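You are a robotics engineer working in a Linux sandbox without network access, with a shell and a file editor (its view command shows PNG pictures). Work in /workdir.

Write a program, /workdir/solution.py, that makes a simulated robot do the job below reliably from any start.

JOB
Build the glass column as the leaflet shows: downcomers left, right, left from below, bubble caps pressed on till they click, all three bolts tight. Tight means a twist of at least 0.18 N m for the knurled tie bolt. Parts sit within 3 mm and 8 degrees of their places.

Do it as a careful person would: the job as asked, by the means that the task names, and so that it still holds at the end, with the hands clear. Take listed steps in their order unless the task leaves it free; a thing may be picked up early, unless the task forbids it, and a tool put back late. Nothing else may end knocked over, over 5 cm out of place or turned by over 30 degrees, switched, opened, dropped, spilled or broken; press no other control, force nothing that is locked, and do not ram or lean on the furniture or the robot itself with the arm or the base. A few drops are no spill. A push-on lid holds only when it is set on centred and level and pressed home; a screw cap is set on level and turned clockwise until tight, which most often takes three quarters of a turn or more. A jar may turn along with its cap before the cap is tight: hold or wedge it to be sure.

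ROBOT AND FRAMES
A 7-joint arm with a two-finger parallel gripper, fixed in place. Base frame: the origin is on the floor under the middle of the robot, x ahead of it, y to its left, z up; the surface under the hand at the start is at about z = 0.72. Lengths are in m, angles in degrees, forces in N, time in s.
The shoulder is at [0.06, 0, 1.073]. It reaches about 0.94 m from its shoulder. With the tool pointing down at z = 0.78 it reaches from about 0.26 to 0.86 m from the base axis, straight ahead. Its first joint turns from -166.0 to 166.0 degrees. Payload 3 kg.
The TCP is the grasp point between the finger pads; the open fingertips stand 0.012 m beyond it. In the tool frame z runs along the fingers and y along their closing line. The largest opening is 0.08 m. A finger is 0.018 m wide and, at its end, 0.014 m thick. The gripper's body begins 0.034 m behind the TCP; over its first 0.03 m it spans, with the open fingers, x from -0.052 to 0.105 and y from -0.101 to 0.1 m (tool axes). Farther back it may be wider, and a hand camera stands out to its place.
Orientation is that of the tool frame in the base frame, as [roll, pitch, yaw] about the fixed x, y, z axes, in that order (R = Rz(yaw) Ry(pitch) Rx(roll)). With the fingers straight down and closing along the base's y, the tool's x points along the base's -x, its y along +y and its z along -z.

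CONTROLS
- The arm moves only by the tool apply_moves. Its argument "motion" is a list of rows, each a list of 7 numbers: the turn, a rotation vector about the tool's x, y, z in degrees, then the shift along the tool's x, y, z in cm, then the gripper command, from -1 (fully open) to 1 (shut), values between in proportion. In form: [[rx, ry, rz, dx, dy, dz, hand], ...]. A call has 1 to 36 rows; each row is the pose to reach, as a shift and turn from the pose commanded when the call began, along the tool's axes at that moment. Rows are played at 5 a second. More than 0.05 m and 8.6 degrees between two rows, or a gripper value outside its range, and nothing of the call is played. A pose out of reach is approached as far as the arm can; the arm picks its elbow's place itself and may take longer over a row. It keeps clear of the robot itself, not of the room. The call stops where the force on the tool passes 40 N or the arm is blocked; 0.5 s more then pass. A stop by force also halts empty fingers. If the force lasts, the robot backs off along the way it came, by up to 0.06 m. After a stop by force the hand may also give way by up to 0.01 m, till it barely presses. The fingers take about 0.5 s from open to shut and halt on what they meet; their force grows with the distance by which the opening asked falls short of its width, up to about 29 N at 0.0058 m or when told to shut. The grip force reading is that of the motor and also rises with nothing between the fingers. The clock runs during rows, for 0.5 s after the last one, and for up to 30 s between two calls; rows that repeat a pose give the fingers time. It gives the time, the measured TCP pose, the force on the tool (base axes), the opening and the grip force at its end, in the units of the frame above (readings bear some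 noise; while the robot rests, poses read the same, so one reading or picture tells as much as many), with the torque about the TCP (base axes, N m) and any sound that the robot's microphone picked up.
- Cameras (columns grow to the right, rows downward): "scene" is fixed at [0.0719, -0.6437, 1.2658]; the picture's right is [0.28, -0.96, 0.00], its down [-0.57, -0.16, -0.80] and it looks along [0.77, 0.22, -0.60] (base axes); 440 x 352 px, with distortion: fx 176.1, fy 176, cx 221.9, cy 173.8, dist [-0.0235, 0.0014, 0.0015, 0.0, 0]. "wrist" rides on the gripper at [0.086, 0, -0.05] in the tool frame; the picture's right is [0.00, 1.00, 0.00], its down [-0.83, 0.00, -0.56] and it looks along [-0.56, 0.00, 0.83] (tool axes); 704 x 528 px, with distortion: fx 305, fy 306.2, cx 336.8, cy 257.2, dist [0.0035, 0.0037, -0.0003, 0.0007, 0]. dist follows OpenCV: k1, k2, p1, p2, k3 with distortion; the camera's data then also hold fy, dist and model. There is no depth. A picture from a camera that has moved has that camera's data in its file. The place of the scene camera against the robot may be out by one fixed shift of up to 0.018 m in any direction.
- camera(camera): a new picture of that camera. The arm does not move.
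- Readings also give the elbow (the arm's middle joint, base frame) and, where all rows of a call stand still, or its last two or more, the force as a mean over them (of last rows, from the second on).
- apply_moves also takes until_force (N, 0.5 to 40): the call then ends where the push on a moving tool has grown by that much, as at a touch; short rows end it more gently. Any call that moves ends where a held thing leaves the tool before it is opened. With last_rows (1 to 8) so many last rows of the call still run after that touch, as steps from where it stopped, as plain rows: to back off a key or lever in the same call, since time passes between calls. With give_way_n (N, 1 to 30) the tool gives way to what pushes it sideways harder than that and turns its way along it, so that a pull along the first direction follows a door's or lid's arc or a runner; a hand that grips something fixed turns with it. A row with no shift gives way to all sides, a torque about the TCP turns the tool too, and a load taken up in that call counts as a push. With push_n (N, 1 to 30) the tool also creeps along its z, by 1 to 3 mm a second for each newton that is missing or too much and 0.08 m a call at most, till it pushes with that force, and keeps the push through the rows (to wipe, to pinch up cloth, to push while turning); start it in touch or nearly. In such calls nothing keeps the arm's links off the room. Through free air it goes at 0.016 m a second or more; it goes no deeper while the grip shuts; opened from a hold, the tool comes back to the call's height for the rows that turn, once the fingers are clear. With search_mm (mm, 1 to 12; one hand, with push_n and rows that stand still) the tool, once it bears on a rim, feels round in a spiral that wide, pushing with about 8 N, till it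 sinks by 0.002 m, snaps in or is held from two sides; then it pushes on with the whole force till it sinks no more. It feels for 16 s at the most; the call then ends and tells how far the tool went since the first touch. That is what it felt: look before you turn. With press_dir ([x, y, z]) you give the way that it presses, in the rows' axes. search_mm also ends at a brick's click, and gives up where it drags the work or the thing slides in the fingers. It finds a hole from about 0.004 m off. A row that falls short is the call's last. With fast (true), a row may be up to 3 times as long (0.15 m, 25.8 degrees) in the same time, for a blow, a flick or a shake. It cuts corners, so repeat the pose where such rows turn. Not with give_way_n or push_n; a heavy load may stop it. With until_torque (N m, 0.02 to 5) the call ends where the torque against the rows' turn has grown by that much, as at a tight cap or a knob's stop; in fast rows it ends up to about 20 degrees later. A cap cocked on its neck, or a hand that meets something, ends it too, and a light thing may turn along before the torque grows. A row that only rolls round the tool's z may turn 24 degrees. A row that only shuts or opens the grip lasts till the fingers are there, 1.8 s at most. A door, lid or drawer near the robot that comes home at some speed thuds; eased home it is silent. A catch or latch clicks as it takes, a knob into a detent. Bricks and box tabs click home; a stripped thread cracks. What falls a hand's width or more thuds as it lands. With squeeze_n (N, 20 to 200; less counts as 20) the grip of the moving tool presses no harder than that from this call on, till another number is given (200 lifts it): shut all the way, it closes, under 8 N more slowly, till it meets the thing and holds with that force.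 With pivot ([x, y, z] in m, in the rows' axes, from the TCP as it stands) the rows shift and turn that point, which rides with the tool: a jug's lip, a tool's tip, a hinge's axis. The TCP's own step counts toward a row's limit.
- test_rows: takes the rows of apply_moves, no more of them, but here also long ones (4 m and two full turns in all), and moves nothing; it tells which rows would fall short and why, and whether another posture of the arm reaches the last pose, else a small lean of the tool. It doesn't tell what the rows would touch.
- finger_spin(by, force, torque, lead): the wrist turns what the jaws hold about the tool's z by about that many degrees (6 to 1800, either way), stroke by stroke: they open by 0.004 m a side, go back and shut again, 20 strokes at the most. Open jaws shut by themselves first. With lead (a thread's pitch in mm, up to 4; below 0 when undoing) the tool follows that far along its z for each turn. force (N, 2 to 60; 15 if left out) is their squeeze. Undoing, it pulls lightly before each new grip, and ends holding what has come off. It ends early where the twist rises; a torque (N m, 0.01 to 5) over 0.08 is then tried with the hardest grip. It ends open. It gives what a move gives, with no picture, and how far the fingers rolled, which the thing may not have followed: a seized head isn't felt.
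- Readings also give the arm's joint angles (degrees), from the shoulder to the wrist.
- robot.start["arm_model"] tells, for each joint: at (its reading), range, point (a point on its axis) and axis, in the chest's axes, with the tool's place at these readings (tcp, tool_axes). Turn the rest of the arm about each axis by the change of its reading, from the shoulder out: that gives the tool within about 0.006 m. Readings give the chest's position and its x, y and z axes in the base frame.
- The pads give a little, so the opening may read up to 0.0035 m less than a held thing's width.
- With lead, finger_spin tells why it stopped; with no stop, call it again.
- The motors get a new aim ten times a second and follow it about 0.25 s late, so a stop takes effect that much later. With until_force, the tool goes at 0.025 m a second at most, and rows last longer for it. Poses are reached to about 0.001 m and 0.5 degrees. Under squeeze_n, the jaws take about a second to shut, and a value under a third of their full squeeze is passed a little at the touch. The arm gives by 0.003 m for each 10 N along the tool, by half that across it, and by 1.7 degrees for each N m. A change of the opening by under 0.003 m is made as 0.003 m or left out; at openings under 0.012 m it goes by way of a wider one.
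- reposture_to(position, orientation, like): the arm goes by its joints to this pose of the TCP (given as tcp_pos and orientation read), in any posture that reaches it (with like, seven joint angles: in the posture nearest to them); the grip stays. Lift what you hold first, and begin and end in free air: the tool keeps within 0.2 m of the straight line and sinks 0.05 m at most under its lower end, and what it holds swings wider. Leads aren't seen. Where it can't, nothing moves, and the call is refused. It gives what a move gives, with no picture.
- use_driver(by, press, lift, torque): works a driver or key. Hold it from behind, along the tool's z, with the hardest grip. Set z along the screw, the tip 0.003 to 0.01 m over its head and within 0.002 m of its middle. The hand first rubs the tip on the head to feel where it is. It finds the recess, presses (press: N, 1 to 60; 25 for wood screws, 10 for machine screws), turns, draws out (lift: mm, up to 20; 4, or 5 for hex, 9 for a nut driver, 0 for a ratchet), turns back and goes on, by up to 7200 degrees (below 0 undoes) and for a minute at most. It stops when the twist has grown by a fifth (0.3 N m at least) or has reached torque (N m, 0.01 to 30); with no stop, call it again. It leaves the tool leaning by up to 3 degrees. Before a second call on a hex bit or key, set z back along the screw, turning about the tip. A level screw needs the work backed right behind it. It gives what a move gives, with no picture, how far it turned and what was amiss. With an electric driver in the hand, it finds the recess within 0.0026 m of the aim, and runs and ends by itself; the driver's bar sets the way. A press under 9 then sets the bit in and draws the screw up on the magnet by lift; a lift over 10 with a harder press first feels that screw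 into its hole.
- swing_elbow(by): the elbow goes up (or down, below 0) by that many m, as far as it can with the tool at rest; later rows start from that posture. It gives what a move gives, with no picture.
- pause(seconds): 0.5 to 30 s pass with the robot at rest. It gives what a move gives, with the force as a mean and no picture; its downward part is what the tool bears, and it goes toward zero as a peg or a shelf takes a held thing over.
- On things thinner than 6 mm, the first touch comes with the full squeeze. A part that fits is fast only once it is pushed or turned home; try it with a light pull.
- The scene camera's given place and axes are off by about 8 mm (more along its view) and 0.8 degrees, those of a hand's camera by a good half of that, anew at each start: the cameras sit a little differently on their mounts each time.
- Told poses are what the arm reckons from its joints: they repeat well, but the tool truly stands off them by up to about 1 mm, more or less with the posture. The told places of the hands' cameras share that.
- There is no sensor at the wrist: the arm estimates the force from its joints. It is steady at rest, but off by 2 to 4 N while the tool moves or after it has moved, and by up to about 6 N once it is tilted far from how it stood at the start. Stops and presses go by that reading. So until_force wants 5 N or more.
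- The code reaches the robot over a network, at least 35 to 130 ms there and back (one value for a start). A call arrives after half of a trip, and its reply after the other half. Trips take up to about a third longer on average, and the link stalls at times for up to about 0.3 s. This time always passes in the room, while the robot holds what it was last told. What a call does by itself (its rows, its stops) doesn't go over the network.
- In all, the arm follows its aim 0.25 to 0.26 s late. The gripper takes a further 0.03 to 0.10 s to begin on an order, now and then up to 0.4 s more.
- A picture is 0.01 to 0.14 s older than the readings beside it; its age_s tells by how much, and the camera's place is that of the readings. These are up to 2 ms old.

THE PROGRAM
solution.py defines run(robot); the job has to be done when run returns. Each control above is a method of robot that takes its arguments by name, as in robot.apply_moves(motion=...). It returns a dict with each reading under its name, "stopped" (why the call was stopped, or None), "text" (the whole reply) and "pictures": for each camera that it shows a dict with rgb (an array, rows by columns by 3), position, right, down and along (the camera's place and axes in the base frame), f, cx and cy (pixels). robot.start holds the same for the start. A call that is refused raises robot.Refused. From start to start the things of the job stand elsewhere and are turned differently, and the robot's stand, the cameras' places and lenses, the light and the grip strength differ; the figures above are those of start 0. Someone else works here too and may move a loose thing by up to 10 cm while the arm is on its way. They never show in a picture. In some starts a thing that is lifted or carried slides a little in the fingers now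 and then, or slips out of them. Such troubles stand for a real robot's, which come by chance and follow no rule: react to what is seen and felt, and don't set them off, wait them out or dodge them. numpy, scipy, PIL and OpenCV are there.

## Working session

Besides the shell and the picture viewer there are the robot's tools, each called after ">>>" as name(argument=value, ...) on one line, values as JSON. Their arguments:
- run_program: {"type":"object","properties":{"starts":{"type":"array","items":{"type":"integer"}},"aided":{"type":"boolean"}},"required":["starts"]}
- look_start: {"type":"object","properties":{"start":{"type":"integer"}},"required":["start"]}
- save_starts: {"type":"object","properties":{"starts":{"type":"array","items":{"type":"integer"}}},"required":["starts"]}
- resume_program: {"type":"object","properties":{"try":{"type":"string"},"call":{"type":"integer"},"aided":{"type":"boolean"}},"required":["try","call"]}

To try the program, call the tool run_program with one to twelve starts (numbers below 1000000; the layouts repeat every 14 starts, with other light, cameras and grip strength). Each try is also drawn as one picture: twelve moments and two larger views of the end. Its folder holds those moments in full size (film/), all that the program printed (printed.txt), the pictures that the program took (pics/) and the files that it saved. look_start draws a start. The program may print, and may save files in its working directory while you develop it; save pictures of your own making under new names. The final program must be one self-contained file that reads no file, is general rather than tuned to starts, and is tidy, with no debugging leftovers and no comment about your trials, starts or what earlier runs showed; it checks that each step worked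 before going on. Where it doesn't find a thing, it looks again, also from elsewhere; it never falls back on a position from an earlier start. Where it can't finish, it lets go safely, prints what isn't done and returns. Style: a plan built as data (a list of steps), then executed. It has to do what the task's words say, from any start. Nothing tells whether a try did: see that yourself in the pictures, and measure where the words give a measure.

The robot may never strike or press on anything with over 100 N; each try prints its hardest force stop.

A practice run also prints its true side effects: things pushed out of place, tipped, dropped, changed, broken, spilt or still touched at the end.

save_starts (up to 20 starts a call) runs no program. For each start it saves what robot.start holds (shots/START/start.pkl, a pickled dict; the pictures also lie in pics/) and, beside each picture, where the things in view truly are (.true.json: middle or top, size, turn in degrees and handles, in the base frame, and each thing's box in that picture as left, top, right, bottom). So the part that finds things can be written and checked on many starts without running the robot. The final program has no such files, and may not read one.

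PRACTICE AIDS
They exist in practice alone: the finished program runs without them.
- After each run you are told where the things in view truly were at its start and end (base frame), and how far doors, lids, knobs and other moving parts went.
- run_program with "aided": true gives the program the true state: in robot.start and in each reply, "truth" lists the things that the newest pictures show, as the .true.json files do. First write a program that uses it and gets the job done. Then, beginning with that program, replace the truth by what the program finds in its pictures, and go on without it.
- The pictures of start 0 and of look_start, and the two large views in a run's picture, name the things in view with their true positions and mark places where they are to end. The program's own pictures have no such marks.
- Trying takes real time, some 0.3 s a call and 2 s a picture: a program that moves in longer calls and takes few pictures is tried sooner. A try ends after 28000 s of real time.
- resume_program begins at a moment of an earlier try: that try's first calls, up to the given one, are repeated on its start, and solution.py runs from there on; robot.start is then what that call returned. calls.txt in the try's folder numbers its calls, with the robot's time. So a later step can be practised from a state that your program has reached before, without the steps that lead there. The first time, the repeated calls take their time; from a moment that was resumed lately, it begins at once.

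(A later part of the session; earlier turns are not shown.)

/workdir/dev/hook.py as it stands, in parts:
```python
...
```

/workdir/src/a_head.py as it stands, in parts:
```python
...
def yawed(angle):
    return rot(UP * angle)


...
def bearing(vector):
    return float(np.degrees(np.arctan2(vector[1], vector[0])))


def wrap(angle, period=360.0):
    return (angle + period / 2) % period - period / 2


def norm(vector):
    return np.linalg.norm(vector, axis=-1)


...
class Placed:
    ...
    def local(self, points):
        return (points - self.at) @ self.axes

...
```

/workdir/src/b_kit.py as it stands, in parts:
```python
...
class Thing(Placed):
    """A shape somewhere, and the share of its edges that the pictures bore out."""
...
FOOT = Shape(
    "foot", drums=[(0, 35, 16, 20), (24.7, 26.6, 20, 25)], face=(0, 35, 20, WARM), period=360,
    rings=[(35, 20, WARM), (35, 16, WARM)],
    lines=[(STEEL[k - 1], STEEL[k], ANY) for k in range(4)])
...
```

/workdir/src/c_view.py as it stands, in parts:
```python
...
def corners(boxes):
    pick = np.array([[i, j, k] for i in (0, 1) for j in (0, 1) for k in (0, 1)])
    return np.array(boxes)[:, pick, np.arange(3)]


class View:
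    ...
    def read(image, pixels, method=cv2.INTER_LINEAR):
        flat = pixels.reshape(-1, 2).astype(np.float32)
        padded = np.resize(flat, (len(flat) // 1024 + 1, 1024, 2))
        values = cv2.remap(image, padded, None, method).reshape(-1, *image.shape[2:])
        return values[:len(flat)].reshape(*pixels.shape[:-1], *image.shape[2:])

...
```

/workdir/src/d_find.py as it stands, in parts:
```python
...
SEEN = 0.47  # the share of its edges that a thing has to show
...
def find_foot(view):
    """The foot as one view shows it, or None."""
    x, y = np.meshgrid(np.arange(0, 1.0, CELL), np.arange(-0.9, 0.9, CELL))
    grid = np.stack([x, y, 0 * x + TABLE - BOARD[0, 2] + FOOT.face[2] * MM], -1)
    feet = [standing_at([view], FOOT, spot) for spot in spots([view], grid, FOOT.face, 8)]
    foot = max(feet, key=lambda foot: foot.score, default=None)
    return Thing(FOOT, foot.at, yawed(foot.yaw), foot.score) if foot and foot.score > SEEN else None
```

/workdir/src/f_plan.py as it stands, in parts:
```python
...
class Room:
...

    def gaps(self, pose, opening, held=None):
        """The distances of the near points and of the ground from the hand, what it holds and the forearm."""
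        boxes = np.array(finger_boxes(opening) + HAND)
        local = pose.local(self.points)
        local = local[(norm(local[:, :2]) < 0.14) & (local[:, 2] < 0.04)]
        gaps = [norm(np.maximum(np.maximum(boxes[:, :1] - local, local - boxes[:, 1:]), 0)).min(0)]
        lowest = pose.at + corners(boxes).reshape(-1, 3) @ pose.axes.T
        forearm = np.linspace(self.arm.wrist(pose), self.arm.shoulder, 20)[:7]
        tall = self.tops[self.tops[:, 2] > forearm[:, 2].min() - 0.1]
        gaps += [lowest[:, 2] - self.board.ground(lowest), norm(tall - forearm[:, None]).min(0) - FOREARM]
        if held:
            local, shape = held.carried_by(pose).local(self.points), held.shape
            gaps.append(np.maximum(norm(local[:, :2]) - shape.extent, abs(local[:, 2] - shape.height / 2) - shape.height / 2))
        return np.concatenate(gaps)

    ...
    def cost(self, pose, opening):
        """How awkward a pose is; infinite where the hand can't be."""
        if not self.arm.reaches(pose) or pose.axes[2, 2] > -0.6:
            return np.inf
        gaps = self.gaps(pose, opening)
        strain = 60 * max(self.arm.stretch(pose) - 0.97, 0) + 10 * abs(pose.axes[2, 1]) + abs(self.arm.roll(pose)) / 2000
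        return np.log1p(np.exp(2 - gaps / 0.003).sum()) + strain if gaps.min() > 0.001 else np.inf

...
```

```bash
        for nudge in [0 * UP, 0 * UP, *circle(0.0012, 4), *circle(0.0022, 6)]:
            self.check_hold()
            home, unloaded = self.pose_for(goal.shifted(nudge), like), arm.force
            arm.go(home.shifted(goal.axes[:, 2] * (depth + 0.004)))
            if depth < 0.03 or (arm.feel(home.shifted(goal.axes[:, 2] * (depth - 0.008)))
                                and arm.feel(home.shifted(goal.axes[:, 2] * 0.006), 0.02)):
                arm.feel(home.raised(-0.001))
            short = arm.pose.at[2] - home.at[2]
            trace("lowered", (arm.pose.at - home.at) * 1000, arm.force - unloaded)  # dev
            arm.relax(unloaded)
            if short < slack and self.holds():
                return home
            arm.go(home.shifted(goal.axes[:, 2] * (depth + 0.012)), step=0.015)
        raise Trouble(f"the {goal.shape.name} does not go into its place")

    def press(self, done):
        """Pushes down harder and harder until done() holds. The arm yields outward, so it aims a little inward."""
        arm, start = self.arm, self.arm.aim
        way = -UP - 0.2 * unit(level(start.at - arm.shoulder))
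        for depth in (0.004, 0.0055, 0.007, 0.0085, 0.01):
            if not done():
                arm.play(arm.between(arm.aim, start.shifted(way * depth), 0.0015))
                trace("pressed", (arm.pose.at - start.at) * 1000, arm.force, arm.heard)  # dev
        if arm.aim is not start:
            arm.play([replace(start, at=level(start.at, arm.pose.at[2]))] * 3)
        return done()

    def release(self):
        shape, self.held = self.held.shape, None
        self.arm.grip(open_for(shape))
        self.arm.go(self.arm.aim.raised(0.035), step=0.015)

    def set_down(self, place, like):
        self.insert(place, like, 0.0, 0.004)
        self.loose.append(self.held.carried_by(self.arm.pose))
        self.release()

    def make_handy(self, thing):
        """Stands a thing up in the open, or slides a glass that is out of reach nearer."""
        if thing.tilt > 30:
            thing.axes = yawed(bearing(thing.axes[:, 2])) @ rot([0, thing.tilt, 0])
        room = self.room(thing)
        for place in room.free_places(thing)[:40:8]:
            grasp = room.transfer(thing, place, keyed=False)[1]
            if grasp:
                thing = self.examine(thing, grasp)
                if thing.tilt > 30:
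                    thing.axes = yawed(bearing(thing.axes[:, 2])) @ rot([0, thing.tilt, 0])
                _, grasp, like = room.transfer(thing, place, keyed=False)
            if grasp:
                self.take(thing, grasp)
                return self.set_down(place, like)
        start = thing.shape is GLASS and room.pull(thing)[0]
        if start:
            thing = self.examine(thing, start)
            start, end = room.pull(thing)
        if not start:
            self.loose = []
            raise Trouble(f"the hand can't get at the {thing.shape.name}")
        self.arm.opening = SHUT
        self.travel(start.raised(0.03))
        if self.arm.feel(start, 0.005) and self.arm.feel(end, 0.01):
            thing.at = thing.at + end.at - start.at
        clear = self.arm.aim.shifted(unit(start.at - end.at) * 0.007)
        self.arm.go(clear, clear.raised(0.04))

    def fetch(self, goal):
        """Takes the handiest part for a goal. Returns the tool's pose to put it there."""
        for _ in range(3):
            if not any(thing.shape is goal.shape for thing in self.loose):
                self.survey()
            ways = [(thing, *self.room(thing).transfer(thing, goal)) for thing in self.loose if thing.shape is goal.shape]
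            if not ways:
                raise Trouble(f"no {goal.shape.name} is to be seen")
            thing, _, grasp, like = min(ways, key=lambda way: min(way[1], 99) + 3 * norm(way[0].at - self.arm.shoulder))
            if grasp and thing.tilt < 30:
                thing = self.examine(thing, grasp)
                cost, grasp, like = self.room(thing).transfer(thing, goal)
                trace("way", cost, grasp, like)  # dev
            if grasp and thing.tilt < 30:
                self.take(thing, grasp)
                self.check_hold()
                return like
            self.make_handy(thing)
        raise Trouble(f"the {goal.shape.name} can't be taken")

    def let_go(self):
        """Frees the hand: a part that it still holds is set down in the open."""
        if self.holds():
            thing = self.held.carried_by(self.arm.aim)
            try:
                self.set_down(self.room().free_places(thing)[0], self.arm.aim)
            except Trouble as trouble:
                print(f"  {trouble}")
        if self.held:
            self.loose = []
            self.release()

    # ---- the steps

    def goal(self, seat):
        foot, under = self.built["foot"], self.built[seat.on]
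        at = under.at + yawed(under.yaw) @ seat.offset * MM
        if seat.shape in (GLASS, PLATE, FLANGE):
            astray = level(at - foot.at)
            at = at - unit(astray) * min(norm(astray), 0.0005)
        if seat.shape is BOLT:
            tip = foot.point(*np.array(seat.offset[:2]) * MM, 0.014)
            return Thing(BOLT, tip, turn_onto(UP, at - tip))
        return Thing(seat.shape, at, yawed(foot.yaw + seat.yaw if seat.shape.period else under.yaw))

    def clear_thermometer(self):
        """Moves the thermometer beforehand if the finished column would stand in the hand's way."""
        foot = self.built["foot"]
        for thing in [thing for thing in self.loose if thing.shape is THERMOMETER]:
            room = Room(self.arm, self.board, [foot, replace(foot, shape=COLUMN)])
            if room.transfer(thing, room.free_places(thing)[0], keyed=False)[0] > 2:
                self.make_handy(thing)

    def fit(self, seat):
        arm, goal = self.arm, self.goal(seat)
        like = self.fetch(goal)
        arm.heard = ""
        pushed = seat.shape in (CAP, THERMOMETER)
        home = self.insert(goal, like, seat.depth * MM, 0.006 if pushed else 0.0018)
        if seat.shape is CAP and not self.press(lambda: "snap" in arm.heard or "click" in arm.heard):
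            trace("NO SNAP")  # dev
        if seat.shape is THERMOMETER:
            self.press(lambda: arm.pose.at[2] - home.at[2] < 0.001)
        goal = self.held.carried_by(arm.pose) if seat.shape is GLASS else goal
        self.release()
        arm.opening = max(arm.opening, 0.04)
        views = [arm.look()]
        arm.go(self.room().second_view(arm.aim, arm.opening))
        seen = self.measure([arm.look()] + views, goal)
        trace("placed", seen, (seen.at - goal.at) * 1000, wrap(seen.yaw - goal.yaw))  # dev
        if seat.shape in (GLASS, CAP) or seen.score < 0.3:
            seen = goal
        if norm(seen.middle - goal.middle) > 0.003 or seen.tilt > 5:
            self.loose.append(seen)
            raise Trouble(f"the {seat.name} does not sit in its place")
        self.built[seat.name] = seen

    def stroke(self, bolt, angle):
        """Turns a bolt clockwise from above. Returns the twist that the fingers bore at the end."""
        arm = self.arm
        start = Pose(bolt.top + 0.002 * UP, attitude(bearing(bolt.at - arm.shoulder) + 45 + angle / 2))
        arm.opening = open_for(BOLT)
        if norm(arm.aim.at - start.at) > 0.005:
            self.travel(start.raised(0.025))
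            if not arm.feel(start, 0.005):
                raise Trouble("the fingers met something above a bolt")
        else:
            arm.play(arm.between(arm.aim, start, turn=23) + [start], fast=True)
        arm.grip(SHUT, squeeze_n=30)
        if abs(arm.width - 0.025) > 0.003:
            raise Trouble("the fingers did not close on a bolt's knob")
        sink = -UP * MM * angle / 360
        end = start.spun(angle).shifted(sink)
        arm.play(arm.between(arm.aim, end, turn=23) + [end], fast=True)
        twist, wound = arm.moment[2], arm.pose
        arm.grip(open_for(BOLT))
        twist -= arm.moment[2]
        trace("stroke", angle, twist, rotvec(wound.axes.T @ arm.pose.axes)[2], rotvec(wound.axes.T @ end.axes)[2], arm.heard)  # dev
        if twist < 0.2:
            bolt.at = bolt.at + sink
        return twist

    def tighten(self, names):
        """Runs the bolts down and then tightens them in turn, a little at a time, so that the flange stays level."""
        bolts = [self.built[name] for name in names]
        for bolt in bolts:
            for _ in range(7):
                self.stroke(bolt, 270)
        for _ in range(12):
            twists = [self.stroke(bolt, 66) for bolt in bolts]
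            self.arm.look()  # dev
            trace("round", *bolts, self.built["flange"], self.built["foot"])  # dev
            if min(twists) > 0.2:
                return self.arm.go(self.arm.aim.raised(0.04))
        raise Trouble("the bolts do not get tight")


def make_plan():
    """The leaflet's steps as (what it is, the builder's method, its arguments)."""
    seats, under, offset = [], "foot", (0, 0, 20)
    for tier, side in enumerate((90, -90, 90), 1):
        seats += [Seat(f"glass {tier}", GLASS, under, offset, 5),
                  Seat(f"plate {tier}", PLATE, f"glass {tier}", (0, 0, 29), 5, side),
                  Seat(f"downcomer {tier}", DOWNCOMER, f"plate {tier}", (DOWNCOMER_OFFSET, 0, -8), 16),
                  Seat(f"cap {tier}", CAP, f"plate {tier}", (0, 0, 8), 14)]
        under, offset = f"plate {tier}", (0, 0, 8)
    bolts = [Seat(f"bolt {k}", BOLT, "flange", (x, y, 10), 156) for k, (x, y, _) in enumerate(LOBES, 1)]
    seats += [Seat("glass 4", GLASS, under, offset, 5), Seat("flange", FLANGE, "glass 4", (0, 0, 29), 5), *bolts]
    thermometer = Seat("thermometer", THERMOMETER, "flange", (0, 0, 17), 19, 123)
    return [("find the foot", Builder.find_board, ()),
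            ("find the parts", Builder.survey, ()),
            ("make room to take the thermometer", Builder.clear_thermometer, ()),
            *[(f"fit {seat.name}", Builder.fit, (seat,)) for seat in seats],
            ("tighten the bolts", Builder.tighten, ([bolt.name for bolt in bolts],)),
            ("fit the thermometer", Builder.fit, (thermometer,))]


def attempt(builder, step, tries=4):
    """Does a step, afresh after each trouble. Tells whether it worked."""
    title, method, arguments = step
    for _ in range(tries):
        print(title)
        try:
            method(builder, *arguments)
            return True
        except (Trouble, builder.arm.robot.Refused) as trouble:
            print(f"  {trouble}")
            builder.let_go()
    return False


def run(robot):
    robot = Spy(robot)  # dev
    builder, plan = Builder(robot), make_plan()
    plan = resumed(builder, plan)  # dev
    while plan and attempt(builder, plan[0]):
        plan.pop(0)
        checkpoint(builder, plan)  # dev
    builder.arm.play(builder.arm.between(builder.arm.aim, builder.arm.aim.raised(0.08)))
    print("not done: " + ", ".join(title for title, _, _ in plan) if plan else "the column is built")
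E
cat > dev/hook.py <<'E'


# ================= development aids
import pickle, base64, time
np.set_printoptions(suppress=True,precision=2,linewidth=250)
_K={'stopped','text','time_s','tcp_pos','orientation','wrist_force','moment','width','finger_force','joint angles','elbow','chest position','chest axes','pictures','truth',"joints allow a turn about the tool's z of",'mean force','arm_model','stops so far'}
class Spy:
    def __init__(s,r):
        global SPY; SPY=s; s.r=r; s.Refused=r.Refused; s.log=[]; s.n=0; s.moves=[]; s.off=np.zeros(3); s.cps={}
        s.start=r.start if 'tcp_pos' in r.start else r.pause(seconds=.5); s.n+='tcp_pos' not in r.start
        s.o=s.start; s.truth=r.start.get('truth') or []; s.b=None
    def apply_moves(s,**k):
        s.n+=1; o=s.o=s.r.apply_moves(**k)
        s.moves.append((s.n,k,{a:b for a,b in o.items() if a not in('pictures','truth','text')}))
        x={a:b for a,b in o.items() if a not in _K and not a.startswith('stopped in')}
        if (o['stopped'] and 'as much as was asked' not in o['stopped']) or (x and x!={'heard':'snap'}): print('   ! call',s.n,o['stopped'],x,o['tcp_pos'],o['wrist_force'],o['width'])
        return o
    def camera(s,**k):
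        s.n+=1; o=s.r.camera(**k); s.truth=o.get('truth') or []; h=s.b and s.b.held
        s.log.append(dict(name='%d'%s.n,n=s.n,pic={a:b for a,b in o['pictures']['wrist'].items() if a!='rgb'},truth=s.truth,o={a:b for a,b in s.o.items() if a not in('pictures','truth')},mount=s.b and s.b.arm.mount,held=h and _pack(h),off=s.off))
        pickle.dump(s.log,open('log.pkl','wb')); return o
    def __getattr__(s,n):
        def f(**k): s.n+=1; return getattr(s.r,n)(**k)
        return f
def _fmt(x):
    if isinstance(x,Thing):
        t='%s%s s%d t%.1f'%(x.shape.name[:4],(x.at*1000).round(1).tolist(),x.score*100,x.tilt)
        c=x.middle+(x.axes[:,0]*{'flange':.013,'foot':.005}.get(x.shape.name,0))-SPY.off
        T=[q for q in SPY.truth if x.shape.name in q['name']]
        if T:
            q=min(T,key=lambda q:norm(c-q['centre'])); t+=' err%s T%d'%(((c-q['centre'])*1000).round(1).tolist(),q['tilt'])
            if x.shape.period or x.shape is BOLT: t+=' y%.0f/%.0f'%(x.yaw,q['yaw'])
        return t.replace(', ',',')+';'
    if isinstance(x,Pose): return 'h%.0f l%.0f'%(wrap(bearing(x.axes[:,1])-90),np.degrees(np.arcsin(-x.axes[2,0])))
    return '%.2f'%x if isinstance(x,float) else str(x)
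def trace(*a):
    if a[0]=='mount':
        T=[q for q in SPY.truth if 'foot' in q['name']]
        if T: SPY.off=level(a[2].point(x=.005)-T[0]['centre'],a[2].at[2]-.732)
    if SPY.log: SPY.log[-1]['name']+=' '+a[0]
    print('    .',SPY.n,'%.0fs'%SPY.o['time_s'],*map(_fmt,a))
def _pack(t): return (t.shape.name,t.at,t.axes,t.score)
def _unpack(p): return Thing(globals()[p[0].upper()],*p[1:])
def checkpoint(b,plan):
    extra={k:v for k,v in vars(b).items() if k not in('arm','board','built','loose','held')}
    SPY.cps[SPY.n]=dict(n=SPY.n,left=len(plan),next=plan and plan[0][0],mount=b.arm.mount,off=SPY.off,opening=b.arm.opening,board=_pack(b.board.frame),built={k:_pack(t) for k,t in b.built.items()},loose=[_pack(t) for t in b.loose],extra=extra)
    pickle.dump(SPY.cps,open('cps.pkl','wb')); pickle.dump(SPY.moves,open('moves.pkl','wb')); pickle.dump(SPY.log,open('log.pkl','wb'))
def resumed(b,plan):
    SPY.b=b
    if RESUME:
        c=pickle.loads(base64.b64decode(RESUME)); SPY.n+=c['n']; SPY.off=c['off']
        b.arm.mount=c['mount']; b.arm.opening=c['opening']; b.board=Board(_unpack(c['board'])); b.built={k:_unpack(t) for k,t in c['built'].items()}; b.loose=[_unpack(t) for t in c['loose']]; vars(b).update(c['extra'])
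        plan=plan[-c['left']:]
    return plan[:STEPS]
_run=run
def run(robot):
    import sys,traceback
    out=sys.stdout; sys.stdout=open('trace.txt','w',buffering=1)
    try: _run(robot)
    except Exception: traceback.print_exc(file=sys.stdout)
    finally:
        sys.stdout.close(); sys.stdout=out; pickle.dump(SPY.moves,open('moves.pkl','wb'))
        L=open('trace.txt').read().splitlines()
        print('\n'.join([l[:160] for l in L[:-1] if l.startswith('  ') and not l.startswith('    .')][-12:]+[L[-1][:100]]))
E
cat > build.py <<'E'
"""build.py dev [RUN 'step title' [STEPS]] | final"""
import glob,sys,re,pickle,base64
s=''.join(open(f).read() for f in sorted(glob.glob('/workdir/src/[a-z]_*.py')))
if sys.argv[1]=='final':
    s=''.join(l for l in s.splitlines(True) if not l.rstrip().endswith('# dev'))
else:
    r=None;n=99
    if len(sys.argv)==3: n=int(sys.argv[2])
    if len(sys.argv)>3:
        c=[c for c in pickle.load(open(f'/workdir/runs/{sys.argv[2]}/cps.pkl','rb')).values() if c['next']==sys.argv[3]][0]
        r=base64.b64encode(pickle.dumps(c)).decode(); print('resume at call',c['n'])
        if len(sys.argv)>4: n=int(sys.argv[4])
    s+=open('/workdir/dev/hook.py').read()+f'RESUME={r!r}\nSTEPS={n}\n'
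compile(s,'solution.py','exec'); open('/workdir/solution.py','w').write(s); print(len(s.splitlines()),'lines')
E
python build.py dev
cat > dev/t_plan.py <<'E'
from common import *
from layouts import truth_of
import time
class R: pass
def fmt(x): return 'none' if x is None else 'h%.0f l%.0f'%(wrap(bearing(x.axes[:,1])-90-yaw),np.degrees(np.arcsin(-x.axes[2,0])))
for s in map(int,sys.argv[1:]):
    r=R(); r.start=pickle.load(open(f'../shots/{s}/start.pkl','rb')); b=Builder(r); O,yaw=kit_of(s); t0=time.time()
    f=find_foot(View(r.start['pictures']['wrist'],np.zeros(6),b.arm.pose,.08))
    out=['foot %s %.0f s%.2f'%((f.at-O)*1000//1,wrap(f.yaw-yaw),f.score) if f else 'NOFOOT']
    foot=Thing(FOOT,O,yawed(yaw)); b.board=Board(foot); b.built={'foot':foot}
    for t in truth_of(s):
        for sh in (GLASS,CAP,DOWNCOMER,THERMOMETER,PLATE):
            if sh.name in t['name']:
                ax=yawed(t['yaw']-147*(sh is THERMOMETER))
                if t['tilt']>10: ax=yawed(yaw+(90 if sh is GLASS else 180))@rot([0,t['tilt'],0])
                b.loose.append(Thing(sh,np.array(t['centre'])-ax[:,2]*sh.height/2,ax))
    b.loose+=[Thing(BOLT,h.at) for h in b.board.holders_of[BOLT]]+[Thing(FLANGE,foot.point(-.005,-.345,.007),foot.axes)]
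    th=[t for t in b.loose if t.shape is THERMOMETER][0]
    room=Room(b.arm,b.board,[foot,replace(foot,shape=COLUMN)]); c=room.transfer(th,room.free_places(th)[0],False)[0]
    if c>2:
        room=b.room(th); pl=room.free_places(th)[0]; w=room.transfer(th,pl,False); out.append('PARK %.1f %.1f %s>%s at %s'%(c,w[0],fmt(w[1]),fmt(w[2]),foot.local(pl.at)*1000//1)); b.loose.remove(th); b.loose.append(pl)
    for _,m,a in make_plan():
        if m is not Builder.fit: continue
        goal=b.goal(a[0]); ways=[(t,*b.room(t).transfer(t,goal)) for t in b.loose if t.shape is goal.shape]
        t,c,g,l=min(ways,key=lambda w:min(w[1],99)+3*norm(w[0].at-b.arm.shoulder))
        out.append('%s %.1f %s>%s'%(a[0].name[:2],c,fmt(g),fmt(l).split()[0])+(' PULL '+fmt(b.room(t).pull(t)[0]) if g is None and t.shape is GLASS else ''))
        b.loose.remove(t); b.built[a[0].name]=goal; b.arm.aim=l or b.arm.aim
    print(s,' | '.join(out).replace(' l0','').replace(' l-0',''),'%.0fs'%(time.time()-t0),flush=True)
E
cd dev; export OMP_NUM_THREADS=1; python t_plan.py 0 1 2 3 4 5 6 >/tmp/a 2>&1 & python t_plan.py 7 8 9 10 11 12 13 > /tmp/b 2>&1; wait; cat /tmp/a /tmp/b
```

```text
1238 lines
0 foot [-3.  2. -5.] 1 s0.92 | PARK 2.8 2.8 h-180 l-50>h135 l15 at [-161. -160.  -13.] | gl 2.0 h90>h60 | pl 4.5 h75>h75 | do 7.2 h49>h75 | ca 7.3 h30>h75 | gl 2.4 h156>h90 | pl 4.5 h75>h75 | do 7.4 h45>h75 | ca 7.4 h-24>h75 | gl 3.6 h45 l15>h75 | pl 4.8 h60>h60 | do 7.5 h45>h75 | ca 10.5 h5 l15>h90 | gl inf none>none PULL h-144 l-33 | fl 2.0 h60>h60 | bo 1.4 h45>h-0 | bo 1.4 h45>h120 | bo 1.3 h30>h60 | th 1.5 h-30>h48 7s
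1 foot [-6. -3. -3.] -0 s0.94 | gl 2.1 h41>h15 | pl 4.5 h60>h60 | do 7.4 h45>h75 | ca 7.3 h-3>h75 | gl 2.7 h59 l8>h60 | pl 4.5 h75>h75 | do 7.5 h60>h75 | ca 11.6 h173 l-29>h90 | gl 2.8 h45 l8>h60 | pl 4.5 h60>h60 | do 7.5 h45>h75 | ca 12.1 h-2 l29>h90 | gl 5.9 h-148 l-29>h90 | fl 2.0 h45>h45 | bo 1.4 h30>h0 | bo 1.4 h45>h120 | bo 1.3 h30>h60 | th 2.5 h110 l8>h108 7s
2 foot [ 0.  1. -3.] 0 s0.95 | gl 2.0 h75>h45 | pl 4.5 h60>h60 | do 7.4 h45>h75 | ca 7.3 h45>h75 | gl 2.2 h45>h45 | pl 4.5 h60>h60 | do 7.5 h45>h75 | ca 7.3 h30>h90 | gl 3.5 h36 l15>h75 | pl 4.5 h60>h60 | do 7.5 h45>h75 | ca 7.4 h30>h75 | gl 6.3 h-157 l-29>h120 | fl 2.0 h45>h45 | bo 1.4 h30>h-0 | bo 1.4 h30>h120 | bo 1.4 h45>h60 | th 1.5 h87>h3 7s
3 foot [1. 4. 7.] 0 s0.94 | gl 2.0 h71>h45 | pl 4.5 h60>h60 | do 6.9 h73>h90 | ca 7.4 h30>h75 | gl 2.7 h56 l8>h60 | pl 4.5 h75>h75 | do 7.6 h30>h60 | ca 7.5 h24>h75 | gl 2.8 h45 l8>h60 | pl 4.5 h60>h60 | do 7.5 h45>h75 | ca 7.5 h-15>h75 | gl inf none>none PULL h-146 l-33 | fl 2.0 h45>h45 | bo 1.4 h30>h0 | bo 1.4 h45>h120 | bo 1.3 h30>h60 | th 1.6 h0>h48 7s
4 foot [-2.  7.  0.] 0 s0.89 | gl 2.1 h65>h45 | pl 4.5 h60>h60 | do 5.4 h88>h105 | ca 7.3 h30>h75 | gl 2.2 h143>h105 | pl 4.5 h75>h75 | do 7.3 h60>h75 | ca 7.3 h30>h75 | gl 2.8 h45 l8>h60 | pl 4.5 h60>h60 | do 7.5 h45>h75 | ca 8.1 h100 l-15>h90 | gl 5.2 h-149 l-29>h90 | fl 2.0 h45>h45 | bo 1.4 h30>h0 | bo 1.4 h45>h120 | bo 1.3 h30>h60 | th 1.8 h34>h-72 7s
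5 foot [-4. -2.  3.] -0 s0.83 | gl 2.0 h73>h45 | pl 4.5 h60>h60 | do 7.5 h15>h60 | ca 7.2 h-3>h75 | gl 2.8 h155 l-8>h105 | pl 4.5 h75>h75 | do 7.5 h60>h75 | ca 7.3 h30>h75 | gl 2.8 h45 l8>h60 | pl 4.5 h60>h60 | do 7.5 h45>h75 | ca 8.7 h-26 l8>h75 | gl 8.1 h-150 l-35>h90 | fl 2.0 h45>h45 | bo 1.4 h30>h0 | bo 1.4 h45>h120 | bo 1.3 h30>h60 | th 2.7 h131 l8>h108 8s
6 foot [-6.  7.  0.] -0 s1.00 | gl 2.0 h63>h45 | pl 4.5 h60>h60 | do 7.5 h45>h75 | ca 7.3 h30>h75 | gl 2.0 h146>h75 | pl 4.5 h60>h60 | do 7.5 h45>h75 | ca 7.6 h-33>h75 | gl 2.2 h43>h45 | pl 4.5 h45>h45 | do 7.4 h45>h75 | ca 8.5 h-20 l15>h90 | gl 2.8 h60 l8>h45 | fl 2.0 h15>h15 | bo 1.4 h-0>h-0 | bo 1.4 h30>h120 | bo 2.1 h-15 l8>h60 | th 3.0 h120 l8>h-42 7s
7 foot [0. 7. 0.] 0 s0.99 | PARK 2.2 0.2 h0>h15 at [-161.    0.  -13.] | gl 2.0 h-16>h-45 | pl 4.5 h60>h60 | do 7.4 h60>h75 | ca 7.4 h-2>h75 | gl 2.1 h129>h105 | pl 4.5 h75>h75 | do 7.5 h60>h75 | ca 7.3 h30>h75 | gl 3.1 h43 l8>h60 | pl 4.5 h60>h60 | do 7.5 h45>h75 | ca 7.3 h30>h75 | gl 5.9 h-148 l-29>h90 | fl 2.0 h45>h45 | bo 1.4 h30>h0 | bo 1.4 h45>h120 | bo 1.3 h30>h60 | th 1.7 h45>h168 7s
8 foot [-1. -2.  4.] -0 s0.94 | PARK 4.4 0.8 h95>h45 at [-161.   40.  -13.] | gl 2.0 h67>h45 | pl 4.5 h60>h60 | do 7.5 h45>h75 | ca 7.3 h118>h90 | gl 2.1 h140>h75 | pl 4.5 h60>h60 | do 7.5 h45>h75 | ca 7.3 h30>h75 | gl 2.1 h60>h45 | pl 4.5 h45>h45 | do 7.5 h30>h75 | ca 8.0 h-36>h75 | gl 2.8 h60 l8>h45 | fl 2.0 h15>h15 | bo 1.4 h-0>h-0 | bo 1.4 h30>h120 | bo 2.1 h-15 l8>h60 | th 1.6 h-30>h48 8s
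9 foot [-8. -1. 10.] -0 s1.00 | PARK 4.9 0.1 h-6>h-0 at [-160.  -20.  -13.] | gl 1.9 h44>h15 | pl 4.5 h45>h45 | do 5.6 h94>h75 | ca 7.3 h45>h75 | gl 2.1 h45>h45 | pl 4.5 h60>h60 | do 7.5 h45>h75 | ca 7.4 h30>h75 | gl 2.1 h60>h45 | pl 4.5 h45>h45 | do 7.4 h45>h75 | ca 7.3 h30>h75 | gl 9.6 h46 l22>h30 | fl 2.0 h15>h15 | bo 1.4 h-0>h-0 | bo 1.4 h30>h120 | bo 2.1 h-15 l8>h60 | th 1.5 h-30>h48 8s
10 foot [-2.  2.  2.] 0 s0.98 | PARK 2.8 0.1 h31>h45 at [-161.   60.  -13.] | gl 2.1 h75>h60 | pl 4.5 h75>h75 | do 7.3 h60>h75 | ca 7.3 h30>h75 | gl 2.0 h101>h75 | pl 4.5 h75>h75 | do 7.5 h60>h75 | ca 7.3 h30>h75 | gl 2.8 h45 l8>h60 | pl 4.5 h60>h60 | do 7.5 h45>h75 | ca 10.6 h-73 l22>h-90 | gl inf none>none PULL h-146 l-33 | fl 2.1 h30>h30 | bo 1.4 h15>h0 | bo 1.4 h45>h120 | bo 1.3 h30>h60 | th 1.7 h45>h168 7s
11 foot [-2. -2. -4.] -180 s0.84 | PARK 2.9 2.9 h-180 l-50>h45 l15 at [-161. -180.  -13.] | gl 2.1 h56>h45 | pl 4.5 h60>h60 | do 7.4 h60>h75 | ca 7.3 h30>h75 | gl 2.6 h56 l8>h60 | pl 4.5 h75>h75 | do 7.5 h60>h75 | ca 7.3 h92>h90 | gl 3.5 h38 l15>h60 | pl 4.5 h60>h60 | do 7.5 h45>h75 | ca 7.3 h30>h75 | gl inf none>none PULL h-145 l-33 | fl 2.0 h45>h45 | bo 1.4 h30>h0 | bo 1.4 h45>h120 | bo 1.3 h30>h60 | th 1.6 h45>h168 7s
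12 foot [-2. -2.  8.] -0 s0.91 | gl 2.1 h45>h30 | pl 4.5 h60>h60 | do 7.4 h60>h75 | ca 7.1 h75>h90 | gl 2.2 h164>h105 | pl 4.5 h75>h75 | do 7.5 h60>h75 | ca 7.3 h30>h75 | gl 2.8 h45 l8>h60 | pl 4.5 h60>h60 | do 7.5 h45>h75 | ca 7.2 h10>h75 | gl 5.0 h30 l22>h60 | fl 2.0 h30>h30 | bo 1.4 h15>h0 | bo 1.4 h45>h120 | bo 1.3 h30>h60 | th 1.6 h34>h3 7s
13 foot [2. 4. 4.] 0 s0.98 | gl 2.1 h70>h45 | pl 4.5 h60>h60 | do 7.4 h45>h75 | ca 7.4 h30>h75 | gl 2.0 h125>h90 | pl 4.5 h75>h75 | do 7.5 h60>h75 | ca 7.4 h138>h105 | gl 3.6 h45 l15>h75 | pl 4.8 h60>h60 | do 7.5 h45>h75 | ca 7.3 h30>h75 | gl 6.3 h-150 l-29>h75 | fl 2.0 h45>h45 | bo 1.4 h30>h-0 | bo 1.4 h45>h120 | bo 1.3 h30>h60 | th 1.9 h107>h-72 8s
```

```bash
cd /workdir && python - <<'E'
s=open('src/d_find.py').read()
s=s.replace('''    return Thing(FOOT, foot.at, yawed(foot.yaw), foot.score) if foot and foot.score > SEEN else None
''','''    if foot and foot.score > SEEN:
        return replace(foot, axes=yawed(bearing(foot.at) + wrap(foot.yaw - bearing(foot.at), 180)))
    return None
''').replace('"""The foot as one view shows it, or None."""','"""The foot as one view shows it, with its front toward the robot, or None."""')
open('src/d_find.py','w').write(s)
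s=open('src/f_plan.py').read()
s=s.replace("local = local[(norm(local[:, :2]) < 0.14) & (local[:, 2] < 0.04)]","local = local[(norm(local[:, :2]) < 0.14) & (self.points[:, 2] > lowest[:, 2].min() - below)]")
s=s.replace("        lowest = pose.at + corners(boxes).reshape(-1, 3) @ pose.axes.T\n","").replace("        local = pose.local(self.points)\n","        lowest = pose.at + corners(boxes).reshape(-1, 3) @ pose.axes.T\n        local = pose.local(self.points)\n")
s=s.replace("def gaps(self, pose, opening, held=None):","def gaps(self, pose, opening, held=None, below=0.02):").replace("gaps = self.gaps(pose, opening)\n","gaps = self.gaps(pose, opening, below=0.001)\n")
open('src/f_plan.py','w').write(s)
E
python build.py dev; cd dev; python t_plan.py 1 11
```

```text
1240 lines
1 foot [-6. -3. -3.] -0 s0.94 | gl 0.5 h41>h15 | pl 0.1 h60>h60 | do 1.8 h60>h90 | ca 4.0 h27>h90 | gl 1.3 h59 l8>h75 | pl 0.1 h75>h75 | do 1.8 h60>h90 | ca 9.4 h173 l-29>h90 | gl 1.5 h45 l8>h75 | pl 0.1 h45>h45 | do 1.8 h60>h90 | ca 10.0 h-62 l22>h90 | gl 4.7 h-148 l-29>h105 | fl 0.1 h60>h60 | bo 0.1 h45>h15 | bo 0.1 h45>h105 | bo 0.0 h30>h60 | th 1.1 h110 l8>h108 4s
11 foot [-2. -2. -4.] 0 s0.84 | PARK 2.9 2.9 h-180 l-50>h45 l15 at [-161. -180.  -13.] | gl 0.5 h56>h45 | pl 0.1 h60>h60 | do 1.8 h60>h90 | ca 3.9 h77>h90 | gl 1.3 h56 l8>h75 | pl 0.1 h75>h75 | do 1.8 h60>h90 | ca 4.0 h30>h90 | gl 2.3 h38 l15>h75 | pl 0.1 h45>h45 | do 1.8 h60>h90 | ca 4.0 h30>h90 | gl inf none>none PULL h-145 l-33 | fl 0.1 h45>h45 | bo 0.1 h30>h15 | bo 0.1 h45>h105 | bo 0.0 h30>h60 | th 0.1 h30>h153 4s
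```

>>> run_program(starts=[12,0,1,9], aided=true)

```text
start 12: the program ran to its end; ended at 709 s after 546 calls; force stops 0; side effects: none; picture: runs/013_start12/film.png
truly, at the start (base frame, m): sight glass middle [0.765, 0.475, 0.749], turned -90.0 degrees; bubble plate middle [0.77, 0.28, 0.75], turned 90.0 degrees; brass downcomer middle [0.595, -0.04, 0.75], turned -90.0 degrees; sight glass middle [0.765, 0.38, 0.749], turned -90.0 degrees; bubble plate middle [0.68, 0.28, 0.75], turned -90.0 degrees; brass downcomer middle [0.595, -0.095, 0.75], turned -90.0 degrees; sight glass middle [0.68, 0.458, 0.749], turned -1.0 degrees; bubble plate middle [0.59, 0.28, 0.75], turned 90.0 degrees; brass downcomer middle [0.595, -0.15, 0.75], turned -90.0 degrees; sight glass middle [0.665, 0.38, 0.749], turned -90.0 degrees; three-lobed head flange middle [0.648, -0.235, 0.757], turned -90.0 degrees; dial thermometer middle [0.528, -0.127, 0.751], turned -59.0 degrees; bubble cap middle [0.623, -0.006, 0.741], turned 30.0 degrees; bubble cap middle [0.655, -0.095, 0.741], turned -90.0 degrees; bubble cap middle [0.672, -0.149, 0.741], turned -35.0 degrees; knurled tie bolt middle [0.77, -0.05, 0.821], turned -90.0 degrees
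truly, at the end (base frame, m): sight glass middle [0.826, 0.237, 0.761], turned -17.0 degrees; bubble plate middle [0.638, 0.11, 0.866], turned 60.0 degrees; sight glass middle [0.638, 0.11, 0.843], turned -75.0 degrees; bubble plate middle [0.639, 0.11, 0.829], turned -96.0 degrees; brass downcomer middle [0.637, 0.092, 0.826], turned -52.0 degrees; sight glass middle [0.639, 0.11, 0.806], turned -80.0 degrees; bubble plate middle [0.639, 0.11, 0.792], turned 81.0 degrees; brass downcomer middle [0.646, 0.126, 0.863], turned -11.0 degrees; sight glass middle [0.639, 0.11, 0.769], turned -113.0 degrees; three-lobed head flange middle [0.78, 0.145, 0.763], turned -50.0 degrees; dial thermometer middle [0.528, -0.127, 0.751], turned -59.0 degrees; bubble cap middle [0.639, 0.11, 0.798], turned 27.0 degrees; bubble cap middle [0.639, 0.11, 0.836], turned 173.0 degrees; bubble cap middle [0.638, 0.11, 0.873], turned 21.0 degrees; knurled tie bolt middle [0.621, 0.155, 0.821], turned -30.0 degrees; knurled tie bolt middle [0.699, 0.058, 0.755], turned 29.0 degrees
  the flange does not go into its place
  the bolt is no longer where it was
  the bolt is no longer where it was
  the bolt is no longer where it was
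  the bolt is no longer where it was
not done: fit bolt 3, tighten the bolts, fit the thermometer

start 0: the program ran to its end; ended at 557 s after 356 calls; force stops 1, the hardest at 56 N; side effects: none; picture: runs/013_start0/film.png
truly, at the start (base frame, m): sight glass middle [0.933, -0.145, 0.749], turned -14.0 degrees; bubble plate middle [0.778, -0.311, 0.75], turned 45.0 degrees; brass downcomer middle [0.444, -0.414, 0.748], turned -86.0 degrees; sight glass middle [0.845, -0.237, 0.749], turned -135.0 degrees; bubble plate middle [0.714, -0.247, 0.75], turned -135.0 degrees; brass downcomer middle [0.389, -0.453, 0.75], turned -135.0 degrees; sight glass middle [0.841, -0.054, 0.749], turned -159.0 degrees; bubble plate middle [0.651, -0.184, 0.75], turned 45.0 degrees; brass downcomer middle [0.35, -0.491, 0.75], turned -135.0 degrees; sight glass middle [0.765, -0.115, 0.749], turned -105.0 degrees; three-lobed head flange middle [0.327, -0.589, 0.757], turned -135.0 degrees; dial thermometer middle [0.348, -0.358, 0.736], turned 160.0 degrees; bubble cap middle [0.51, -0.47, 0.741], turned -129.0 degrees; bubble cap middle [0.431, -0.495, 0.741], turned -135.0 degrees; bubble cap middle [0.413, -0.611, 0.741], turned 65.0 degrees; knurled tie bolt middle [0.545, -0.544, 0.821], turned -135.0 degrees
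truly, at the end (base frame, m): bubble plate middle [0.778, -0.311, 0.75], turned 45.0 degrees; sight glass middle [0.845, -0.237, 0.749], turned -135.0 degrees; bubble plate middle [0.567, -0.341, 0.829], turned -131.0 degrees; sight glass middle [0.567, -0.341, 0.806], turned -176.0 degrees; bubble plate middle [0.566, -0.34, 0.792], turned 49.0 degrees; brass downcomer middle [0.35, -0.491, 0.75], turned -135.0 degrees; sight glass middle [0.566, -0.34, 0.769], turned -118.0 degrees; three-lobed head flange middle [0.327, -0.589, 0.757], turned -135.0 degrees; dial thermometer middle [0.348, -0.358, 0.736], turned 160.0 degrees; bubble cap middle [0.413, -0.611, 0.741], turned 65.0 degrees; knurled tie bolt middle [0.545, -0.544, 0.821], turned -135.0 degrees; knurled tie bolt middle [0.484, -0.605, 0.821], turned -135.0 degrees; knurled tie bolt middle [0.425, -0.666, 0.821], turned -135.0 degrees; column kit board middle [0.587, -0.361, 0.748], turned -135.0 degrees; column foot middle [0.569, -0.343, 0.744], turned -135.0 degrees
   ! call 35 None {'out of reach, approached as far as the arm can': 'row 2 (row 2: joint 2, 5 at its end (1 is at the shoulder); short by 0.012 m and 1.0 degre
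   ! call 38 None {'out of reach, approached as far as the arm can': 'row 2 (row 2: joint 2, 5 at its end (1 is at the shoulder); short by 0.006 m and 1.0 degre
  the fingers did not close on the thermometer
  the glass is no longer where it was
  the cap does not go into its place
   ! call 288 stopped in row 2: the held thing left the tool; the commanded pose is now the measured one {} [0.4603, -0.2436, 0.7504] [-1.8, -1.2, 2.0] 0.0
  the fingers did not close on the cap
  the cap has left the fingers
   ! call 355 stopped in row 11: the force on the tool passed its limit at 56 N (the readings are from after the stop); the commanded pose is now the measured o
  the arm was stopped on its way
not done: fit cap 2, fit glass 3, fit plate 3, fit downcomer 3, fit cap 3, fit glass 4, fit flange,

start 1: the program ran to its end; ended at 798 s after 547 calls; force stops 1, the hardest at 40 N; side effects: none; picture: runs/013_start1/film.png
truly, at the start (base frame, m): sight glass middle [0.769, 0.495, 0.749], turned 77.0 degrees; bubble plate middle [0.77, 0.28, 0.75], turned 90.0 degrees; brass downcomer middle [0.595, -0.04, 0.75], turned -90.0 degrees; sight glass middle [0.765, 0.38, 0.749], turned -90.0 degrees; bubble plate middle [0.68, 0.28, 0.75], turned -90.0 degrees; brass downcomer middle [0.595, -0.095, 0.75], turned -90.0 degrees; sight glass middle [0.654, 0.527, 0.749], turned 134.0 degrees; bubble plate middle [0.59, 0.28, 0.75], turned 90.0 degrees; brass downcomer middle [0.595, -0.15, 0.75], turned -90.0 degrees; sight glass middle [0.64, 0.424, 0.749], turned -154.0 degrees; three-lobed head flange middle [0.648, -0.235, 0.757], turned -90.0 degrees; dial thermometer middle [0.812, 0.043, 0.751], turned -88.0 degrees; bubble cap middle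 [0.749, -0.011, 0.741], turned -17.0 degrees; bubble cap middle [0.64, -0.094, 0.741], turned -168.0 degrees; bubble cap middle [0.738, -0.177, 0.741], turned -37.0 degrees; knurled tie bolt middle [0.77, -0.05, 0.821], turned -90.0 degrees
truly, at the end (base frame, m): sight glass middle [0.64, 0.111, 0.88], turned -45.0 degrees; bubble plate middle [0.64, 0.111, 0.866], turned 89.0 degrees; brass downcomer middle [0.64, 0.093, 0.826], turned -77.0 degrees; sight glass middle [0.64, 0.111, 0.843], turned -105.0 degrees; bubble plate middle [0.641, 0.11, 0.829], turned -91.0 degrees; sight glass middle [0.64, 0.11, 0.769], turned 103.0 degrees; bubble plate middle [0.64, 0.11, 0.792], turned 90.0 degrees; sight glass middle [0.641, 0.111, 0.806], turned 142.0 degrees; three-lobed head flange middle [0.653, 0.112, 0.91], turned -92.0 degrees; dial thermometer middle [0.812, 0.043, 0.751], turned -88.0 degrees; bubble cap middle [0.64, 0.11, 0.798], turned -77.0 degrees; bubble cap middle [0.641, 0.11, 0.835], turned -133.0 degrees; knurled tie bolt middle [0.515, 0.08, 0.735], turned -42.0 degrees; knurled tie bolt middle [0.692, 0.11, 0.834], turned -61.0 degrees; knurled tie bolt middle [0.771, -0.219, 0.821], turned -90.0 degrees
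  the hand can't get at the cap
   ! call 273 None {'the forearm leant on something, up to 17 N': ''} [0.7478, -0.0107, 0.7594] [1.7, -1.9, 1.4] 0.03
   ! call 274 stopped in row 2: the force on the tool passed its limit at 40 N (the readings are from after the stop); the commanded pose is now the measured on
  the fingers did not close on the cap
  the hand can't get at the cap
   ! call 365 stopped in row 4: the held thing left the tool; the commanded pose is now the measured one {} [0.6347, -0.2355, 0.9123] [-0.9, -1.1, 1.3] 0.0
  the arm was stopped on its way
  the bolt does not go into its place
   ! call 504 None {'heard': 'thud'} [0.4796, 0.1495, 0.9015] [-0.3, 0.2, 0.5] 0.0357
  the bolt is no longer where it was
  no bolt is to be seen
  no bolt is to be seen
not done: fit bolt 2, fit bolt 3, tighten the bolts, fit the thermometer

start 9: the program ran to its end; ended at 620 s after 409 calls; force stops 0; side effects: none; picture: runs/013_start9/film.png
truly, at the start (base frame, m): sight glass middle [0.872, -0.262, 0.746], turned 35.0 degrees; bubble plate middle [0.672, -0.417, 0.75], turned 45.0 degrees; brass downcomer middle [0.364, -0.501, 0.748], turned 169.0 degrees; sight glass middle [0.739, -0.343, 0.749], turned -135.0 degrees; bubble plate middle [0.608, -0.354, 0.75], turned -135.0 degrees; sight glass middle [0.752, -0.161, 0.749], turned -76.0 degrees; bubble plate middle [0.544, -0.29, 0.75], turned 45.0 degrees; sight glass middle [0.668, -0.272, 0.749], turned -135.0 degrees; three-lobed head flange middle [0.221, -0.695, 0.757], turned -135.0 degrees; dial thermometer middle [0.575, -0.576, 0.751], turned 156.0 degrees; bubble cap middle [0.364, -0.562, 0.741], turned -135.0 degrees; bubble cap middle [0.325, -0.601, 0.741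], turned -135.0 degrees; bubble cap middle [0.286, -0.64, 0.741], turned -135.0 degrees; knurled tie bolt middle [0.438, -0.651, 0.821], turned -135.0 degrees; knurled tie bolt middle [0.378, -0.711, 0.821], turned -135.0 degrees; knurled tie bolt middle [0.318, -0.771, 0.821], turned -135.0 degrees
truly, at the end (base frame, m): sight glass middle [0.822, -0.241, 0.762], turned 77.0 degrees; bubble plate middle [0.462, -0.444, 0.866], turned 45.0 degrees; sight glass middle [0.462, -0.445, 0.843], turned -136.0 degrees; bubble plate middle [0.461, -0.445, 0.829], turned -136.0 degrees; sight glass middle [0.46, -0.445, 0.769], turned -106.0 degrees; bubble plate middle [0.46, -0.445, 0.792], turned 45.0 degrees; brass downcomer middle [0.448, -0.457, 0.826], turned -121.0 degrees; sight glass middle [0.46, -0.445, 0.806], turned -167.0 degrees; three-lobed head flange middle [0.221, -0.695, 0.757], turned -135.0 degrees; dial thermometer middle [0.331, -0.346, 0.739], turned 151.0 degrees; bubble cap middle [0.46, -0.445, 0.799], turned -92.0 degrees; bubble cap middle [0.461, -0.445, 0.836], turned -75.0 degrees; bubble cap middle [0.457, -0.449, 0.88], turned -79.0 degrees; knurled tie bolt middle [0.438, -0.651, 0.821], turned -135.0 degrees; knurled tie bolt middle [0.378, -0.711, 0.821], turned -135.0 degrees; knurled tie bolt middle [0.318, -0.771, 0.821], turned -135.0 degrees
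   ! call 231 stopped in row 4: the held thing left the tool; the commanded pose is now the measured one {} [0.6699, -0.4176, 0.7913] [0.5, 0.1, -1.6] 0.0
  the arm was stopped on its way
  the glass is no longer where it was
  no glass is to be seen
  no glass is to be seen
  no glass is to be seen
not done: fit glass 4, fit flange, fit bolt 1, fit bolt 2, fit bolt 3, tighten the bolts, fit the th
```

```bash
cd /workdir && cat > dev/tr.py <<'E'
"""tr.py RUN [from to] [grep]: compact trace"""
import sys,re
a,b=(int(sys.argv[2]),int(sys.argv[3])) if len(sys.argv)>3 else (0,1e9); n=0
for l in open(f'/workdir/runs/{sys.argv[1]}/trace.txt'):
    m=re.match(r' +(?:\.|! call) (\d+)',l)
    if m: n=int(m[1])
    if not a<=n<=b or (len(sys.argv)>4 and not re.search(sys.argv[4],l)): continue
    l=re.sub(r'(\b(?!err)[a-z]{3,4})\[[^\]]*\]',r'\1',l); l=re.sub(r'^ +\. (\d+) \d+s',r'\1',l).replace(' t0.0','').replace(' T0','').replace('err','')
    print(re.sub(' +',' ',l.rstrip())[:230])
E
python dev/tr.py 013_start12 0 400 'exam|placed|lower|SNAP|^  [a-z]' | cut -c1-100 | head -70
```

```text
35 examined glas s89 [1.0,-1.0,0.3];
44 lowered [-0.32 0.65 0.15] [-3.8 1.1 2.2]
49 placed glas s73 [0.8,-1.3,0.3]; [ 0.47 -1.11 -0.14] -0.05
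54 examined plat s74 [0.7,-0.6,0.3] y90/90;
63 lowered [-0.25 -0.2 -0.02] [-0.2 1.8 2.5]
68 placed plat s68 [0.6,-1.5,0.3] y90/90; [ 1.08 -0.87 -0.2 ] 0.13
72 examined down s80 [0.7,-0.9,0.3];
81 lowered [ 0.75 0.35 -0.45] [-0.8 0.1 1.2]
86 placed down s83 [0.3,-1.9,0.3]; [ 1.67 -0.37 0.06] -0.00
90 examined cap s73 t7.2 [0.9,-1.0,0.3];
99 lowered [ 1.15 -0.55 18.28] [-0.7 -0.1 0.6]
103 lowered [ 0.35 0.05 18.28] [-0.1 -1.2 1.6]
107 lowered [-0.15 -0.25 17.98] [-0.7 -0.5 1.9]
111 lowered [ 0.25 -0.05 18.18] [-0.2 0.5 1. ]
115 lowered [ 0.35 -0.15 18.08] [-1.1 -0.1 2.2]
119 lowered [ 0.25 0.05 17.98] [-0.4 0.4 0.7]
123 lowered [ 0.15 -0.35 17.98] [-0.1 0.7 2.2]
127 lowered [ 0.15 -0.15 18.08] [-0.8 1.4 0.4]
131 lowered [ 0.45 -0.15 17.98] [ 0.6 -0.8 1.4]
135 lowered [ 0.35 -0.05 17.98] [ 0.1 -0.2 1.7]
139 lowered [ 0.35 -0.44 4.38] [-0.2 -1.9 2.8]
148 placed cap s27 [0.8,-1.7,2.4]; [0.19 0.76 2.15] -0.01
152 examined glas s90 [0.9,-0.6,0.4];
161 lowered [0.09 0.89 0.12] [-0.1 2.4 2.1]
166 placed glas s68 [1.3,-1.8,0.7]; [ 0.99 -0.43 0.32] -0.01
170 examined plat s71 [0.8,-1.2,0.1] y-90/-90;
179 lowered [ 0.6 0.22 -0.35] [-1.3 -1.2 0.7]
184 placed plat s68 [0.6,-1.8,-0.0] y-90/-90; [ 1.64 -0.13 -0.43] -0.13
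188 examined down s95 [0.6,-1.1,0.2];
197 lowered [-0.21 -0.02 -0.21] [-0.4 -0.2 3.5]
203 placed down s80 [1.0,-1.1,0.1]; [ 0.53 -1.3 0.18] -0.01
207 examined cap s76 t8.3 [0.4,-1.1,-0.3];
217 lowered [-0.11 0.42 2.53] [-2.4 -0.7 7.3]
224 NO SNAP
229 placed cap s38 [0.5,-2.7,2.0]; [ 0.87 -0.85 3.04] 0.01
233 examined glas s84 [1.2,-1.2,0.5];
242 lowered [0.11 0.65 0.81] [0.7 0.3 3.1]
248 placed glas s62 [0.8,-1.2,0.6]; [ 0.7 -0.99 -0.21] -0.03
252 examined plat s78 [1.1,-1.2,0.1] y90/90;
261 lowered [ 0.33 -0.06 -0.65] [0.4 0.5 3.1]
266 placed plat s70 [0.8,-1.3,-0.1] y90/90; [ 1.2 -0.82 -0.87] -0.08
270 examined down s95 [0.4,-1.1,0.6];
279 lowered [ 0.33 0.09 -0.1 ] [ 1. -0.2 3. ]
284 placed down s80 [1.0,-1.4,0.4]; [ 1.04 -1.13 0.49] -0.01
288 examined cap s69 t9.1 [0.8,-1.3,-0.5];
297 lowered [-0.44 0.09 5.29] [-2.3 0.7 2.2]
303 NO SNAP
308 placed cap s31 [0.1,-2.5,3.1]; [ 0.24 -3.18 4.14] -0.01
312 examined glas s85 [1.2,-0.9,0.4];
321 lowered [0.07 0.07 0.08] [ 0.3 -1.2 3.1]
327 placed glas s62 [1.0,-2.0,0.3]; [ 0.57 -1.88 0.29] -0.01
331 examined flan s88 [0.6,-0.9,0.3] y-0/-90;
340 lowered [0.66 0.33 6.07] [-0.9 -0.6 0.5]
344 lowered [0.37 0.08 6.78] [-0.9 0. 1.6]
348 lowered [ 0.57 -0.62 6.88] [-0.3 0.2 1.6]
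352 lowered [ 0.77 -0.32 6.68] [-0.3 -0.1 1.9]
356 lowered [0.97 0.18 6.28] [-0.6 0.5 2.8]
360 lowered [0.77 0.38 5.98] [-0.9 -0.2 2.2]
364 lowered [ 1.27 -0.02 6.58] [-0.3 0.3 1.7]
368 lowered [ 1.07 -0.13 6.68] [0.5 0.5 0.4]
372 lowered [ 1.57 -0.03 6.78] [-0.3 -0.2 3.2]
376 lowered [1.07 0.08 5.78] [0. 0.1 1.5]
380 lowered [0.87 0.68 5.88] [-0.3 1.6 1.3]
384 lowered [1.37 0.48 6.78] [-1.3 -0.4 0.7]
 the flange does not go into its place
389 lowered [1.85 0.57 2.44] [0. 0.4 0.2]
395 examined flan s92 [0.9,-0.9,0.2] y2/-88;
```

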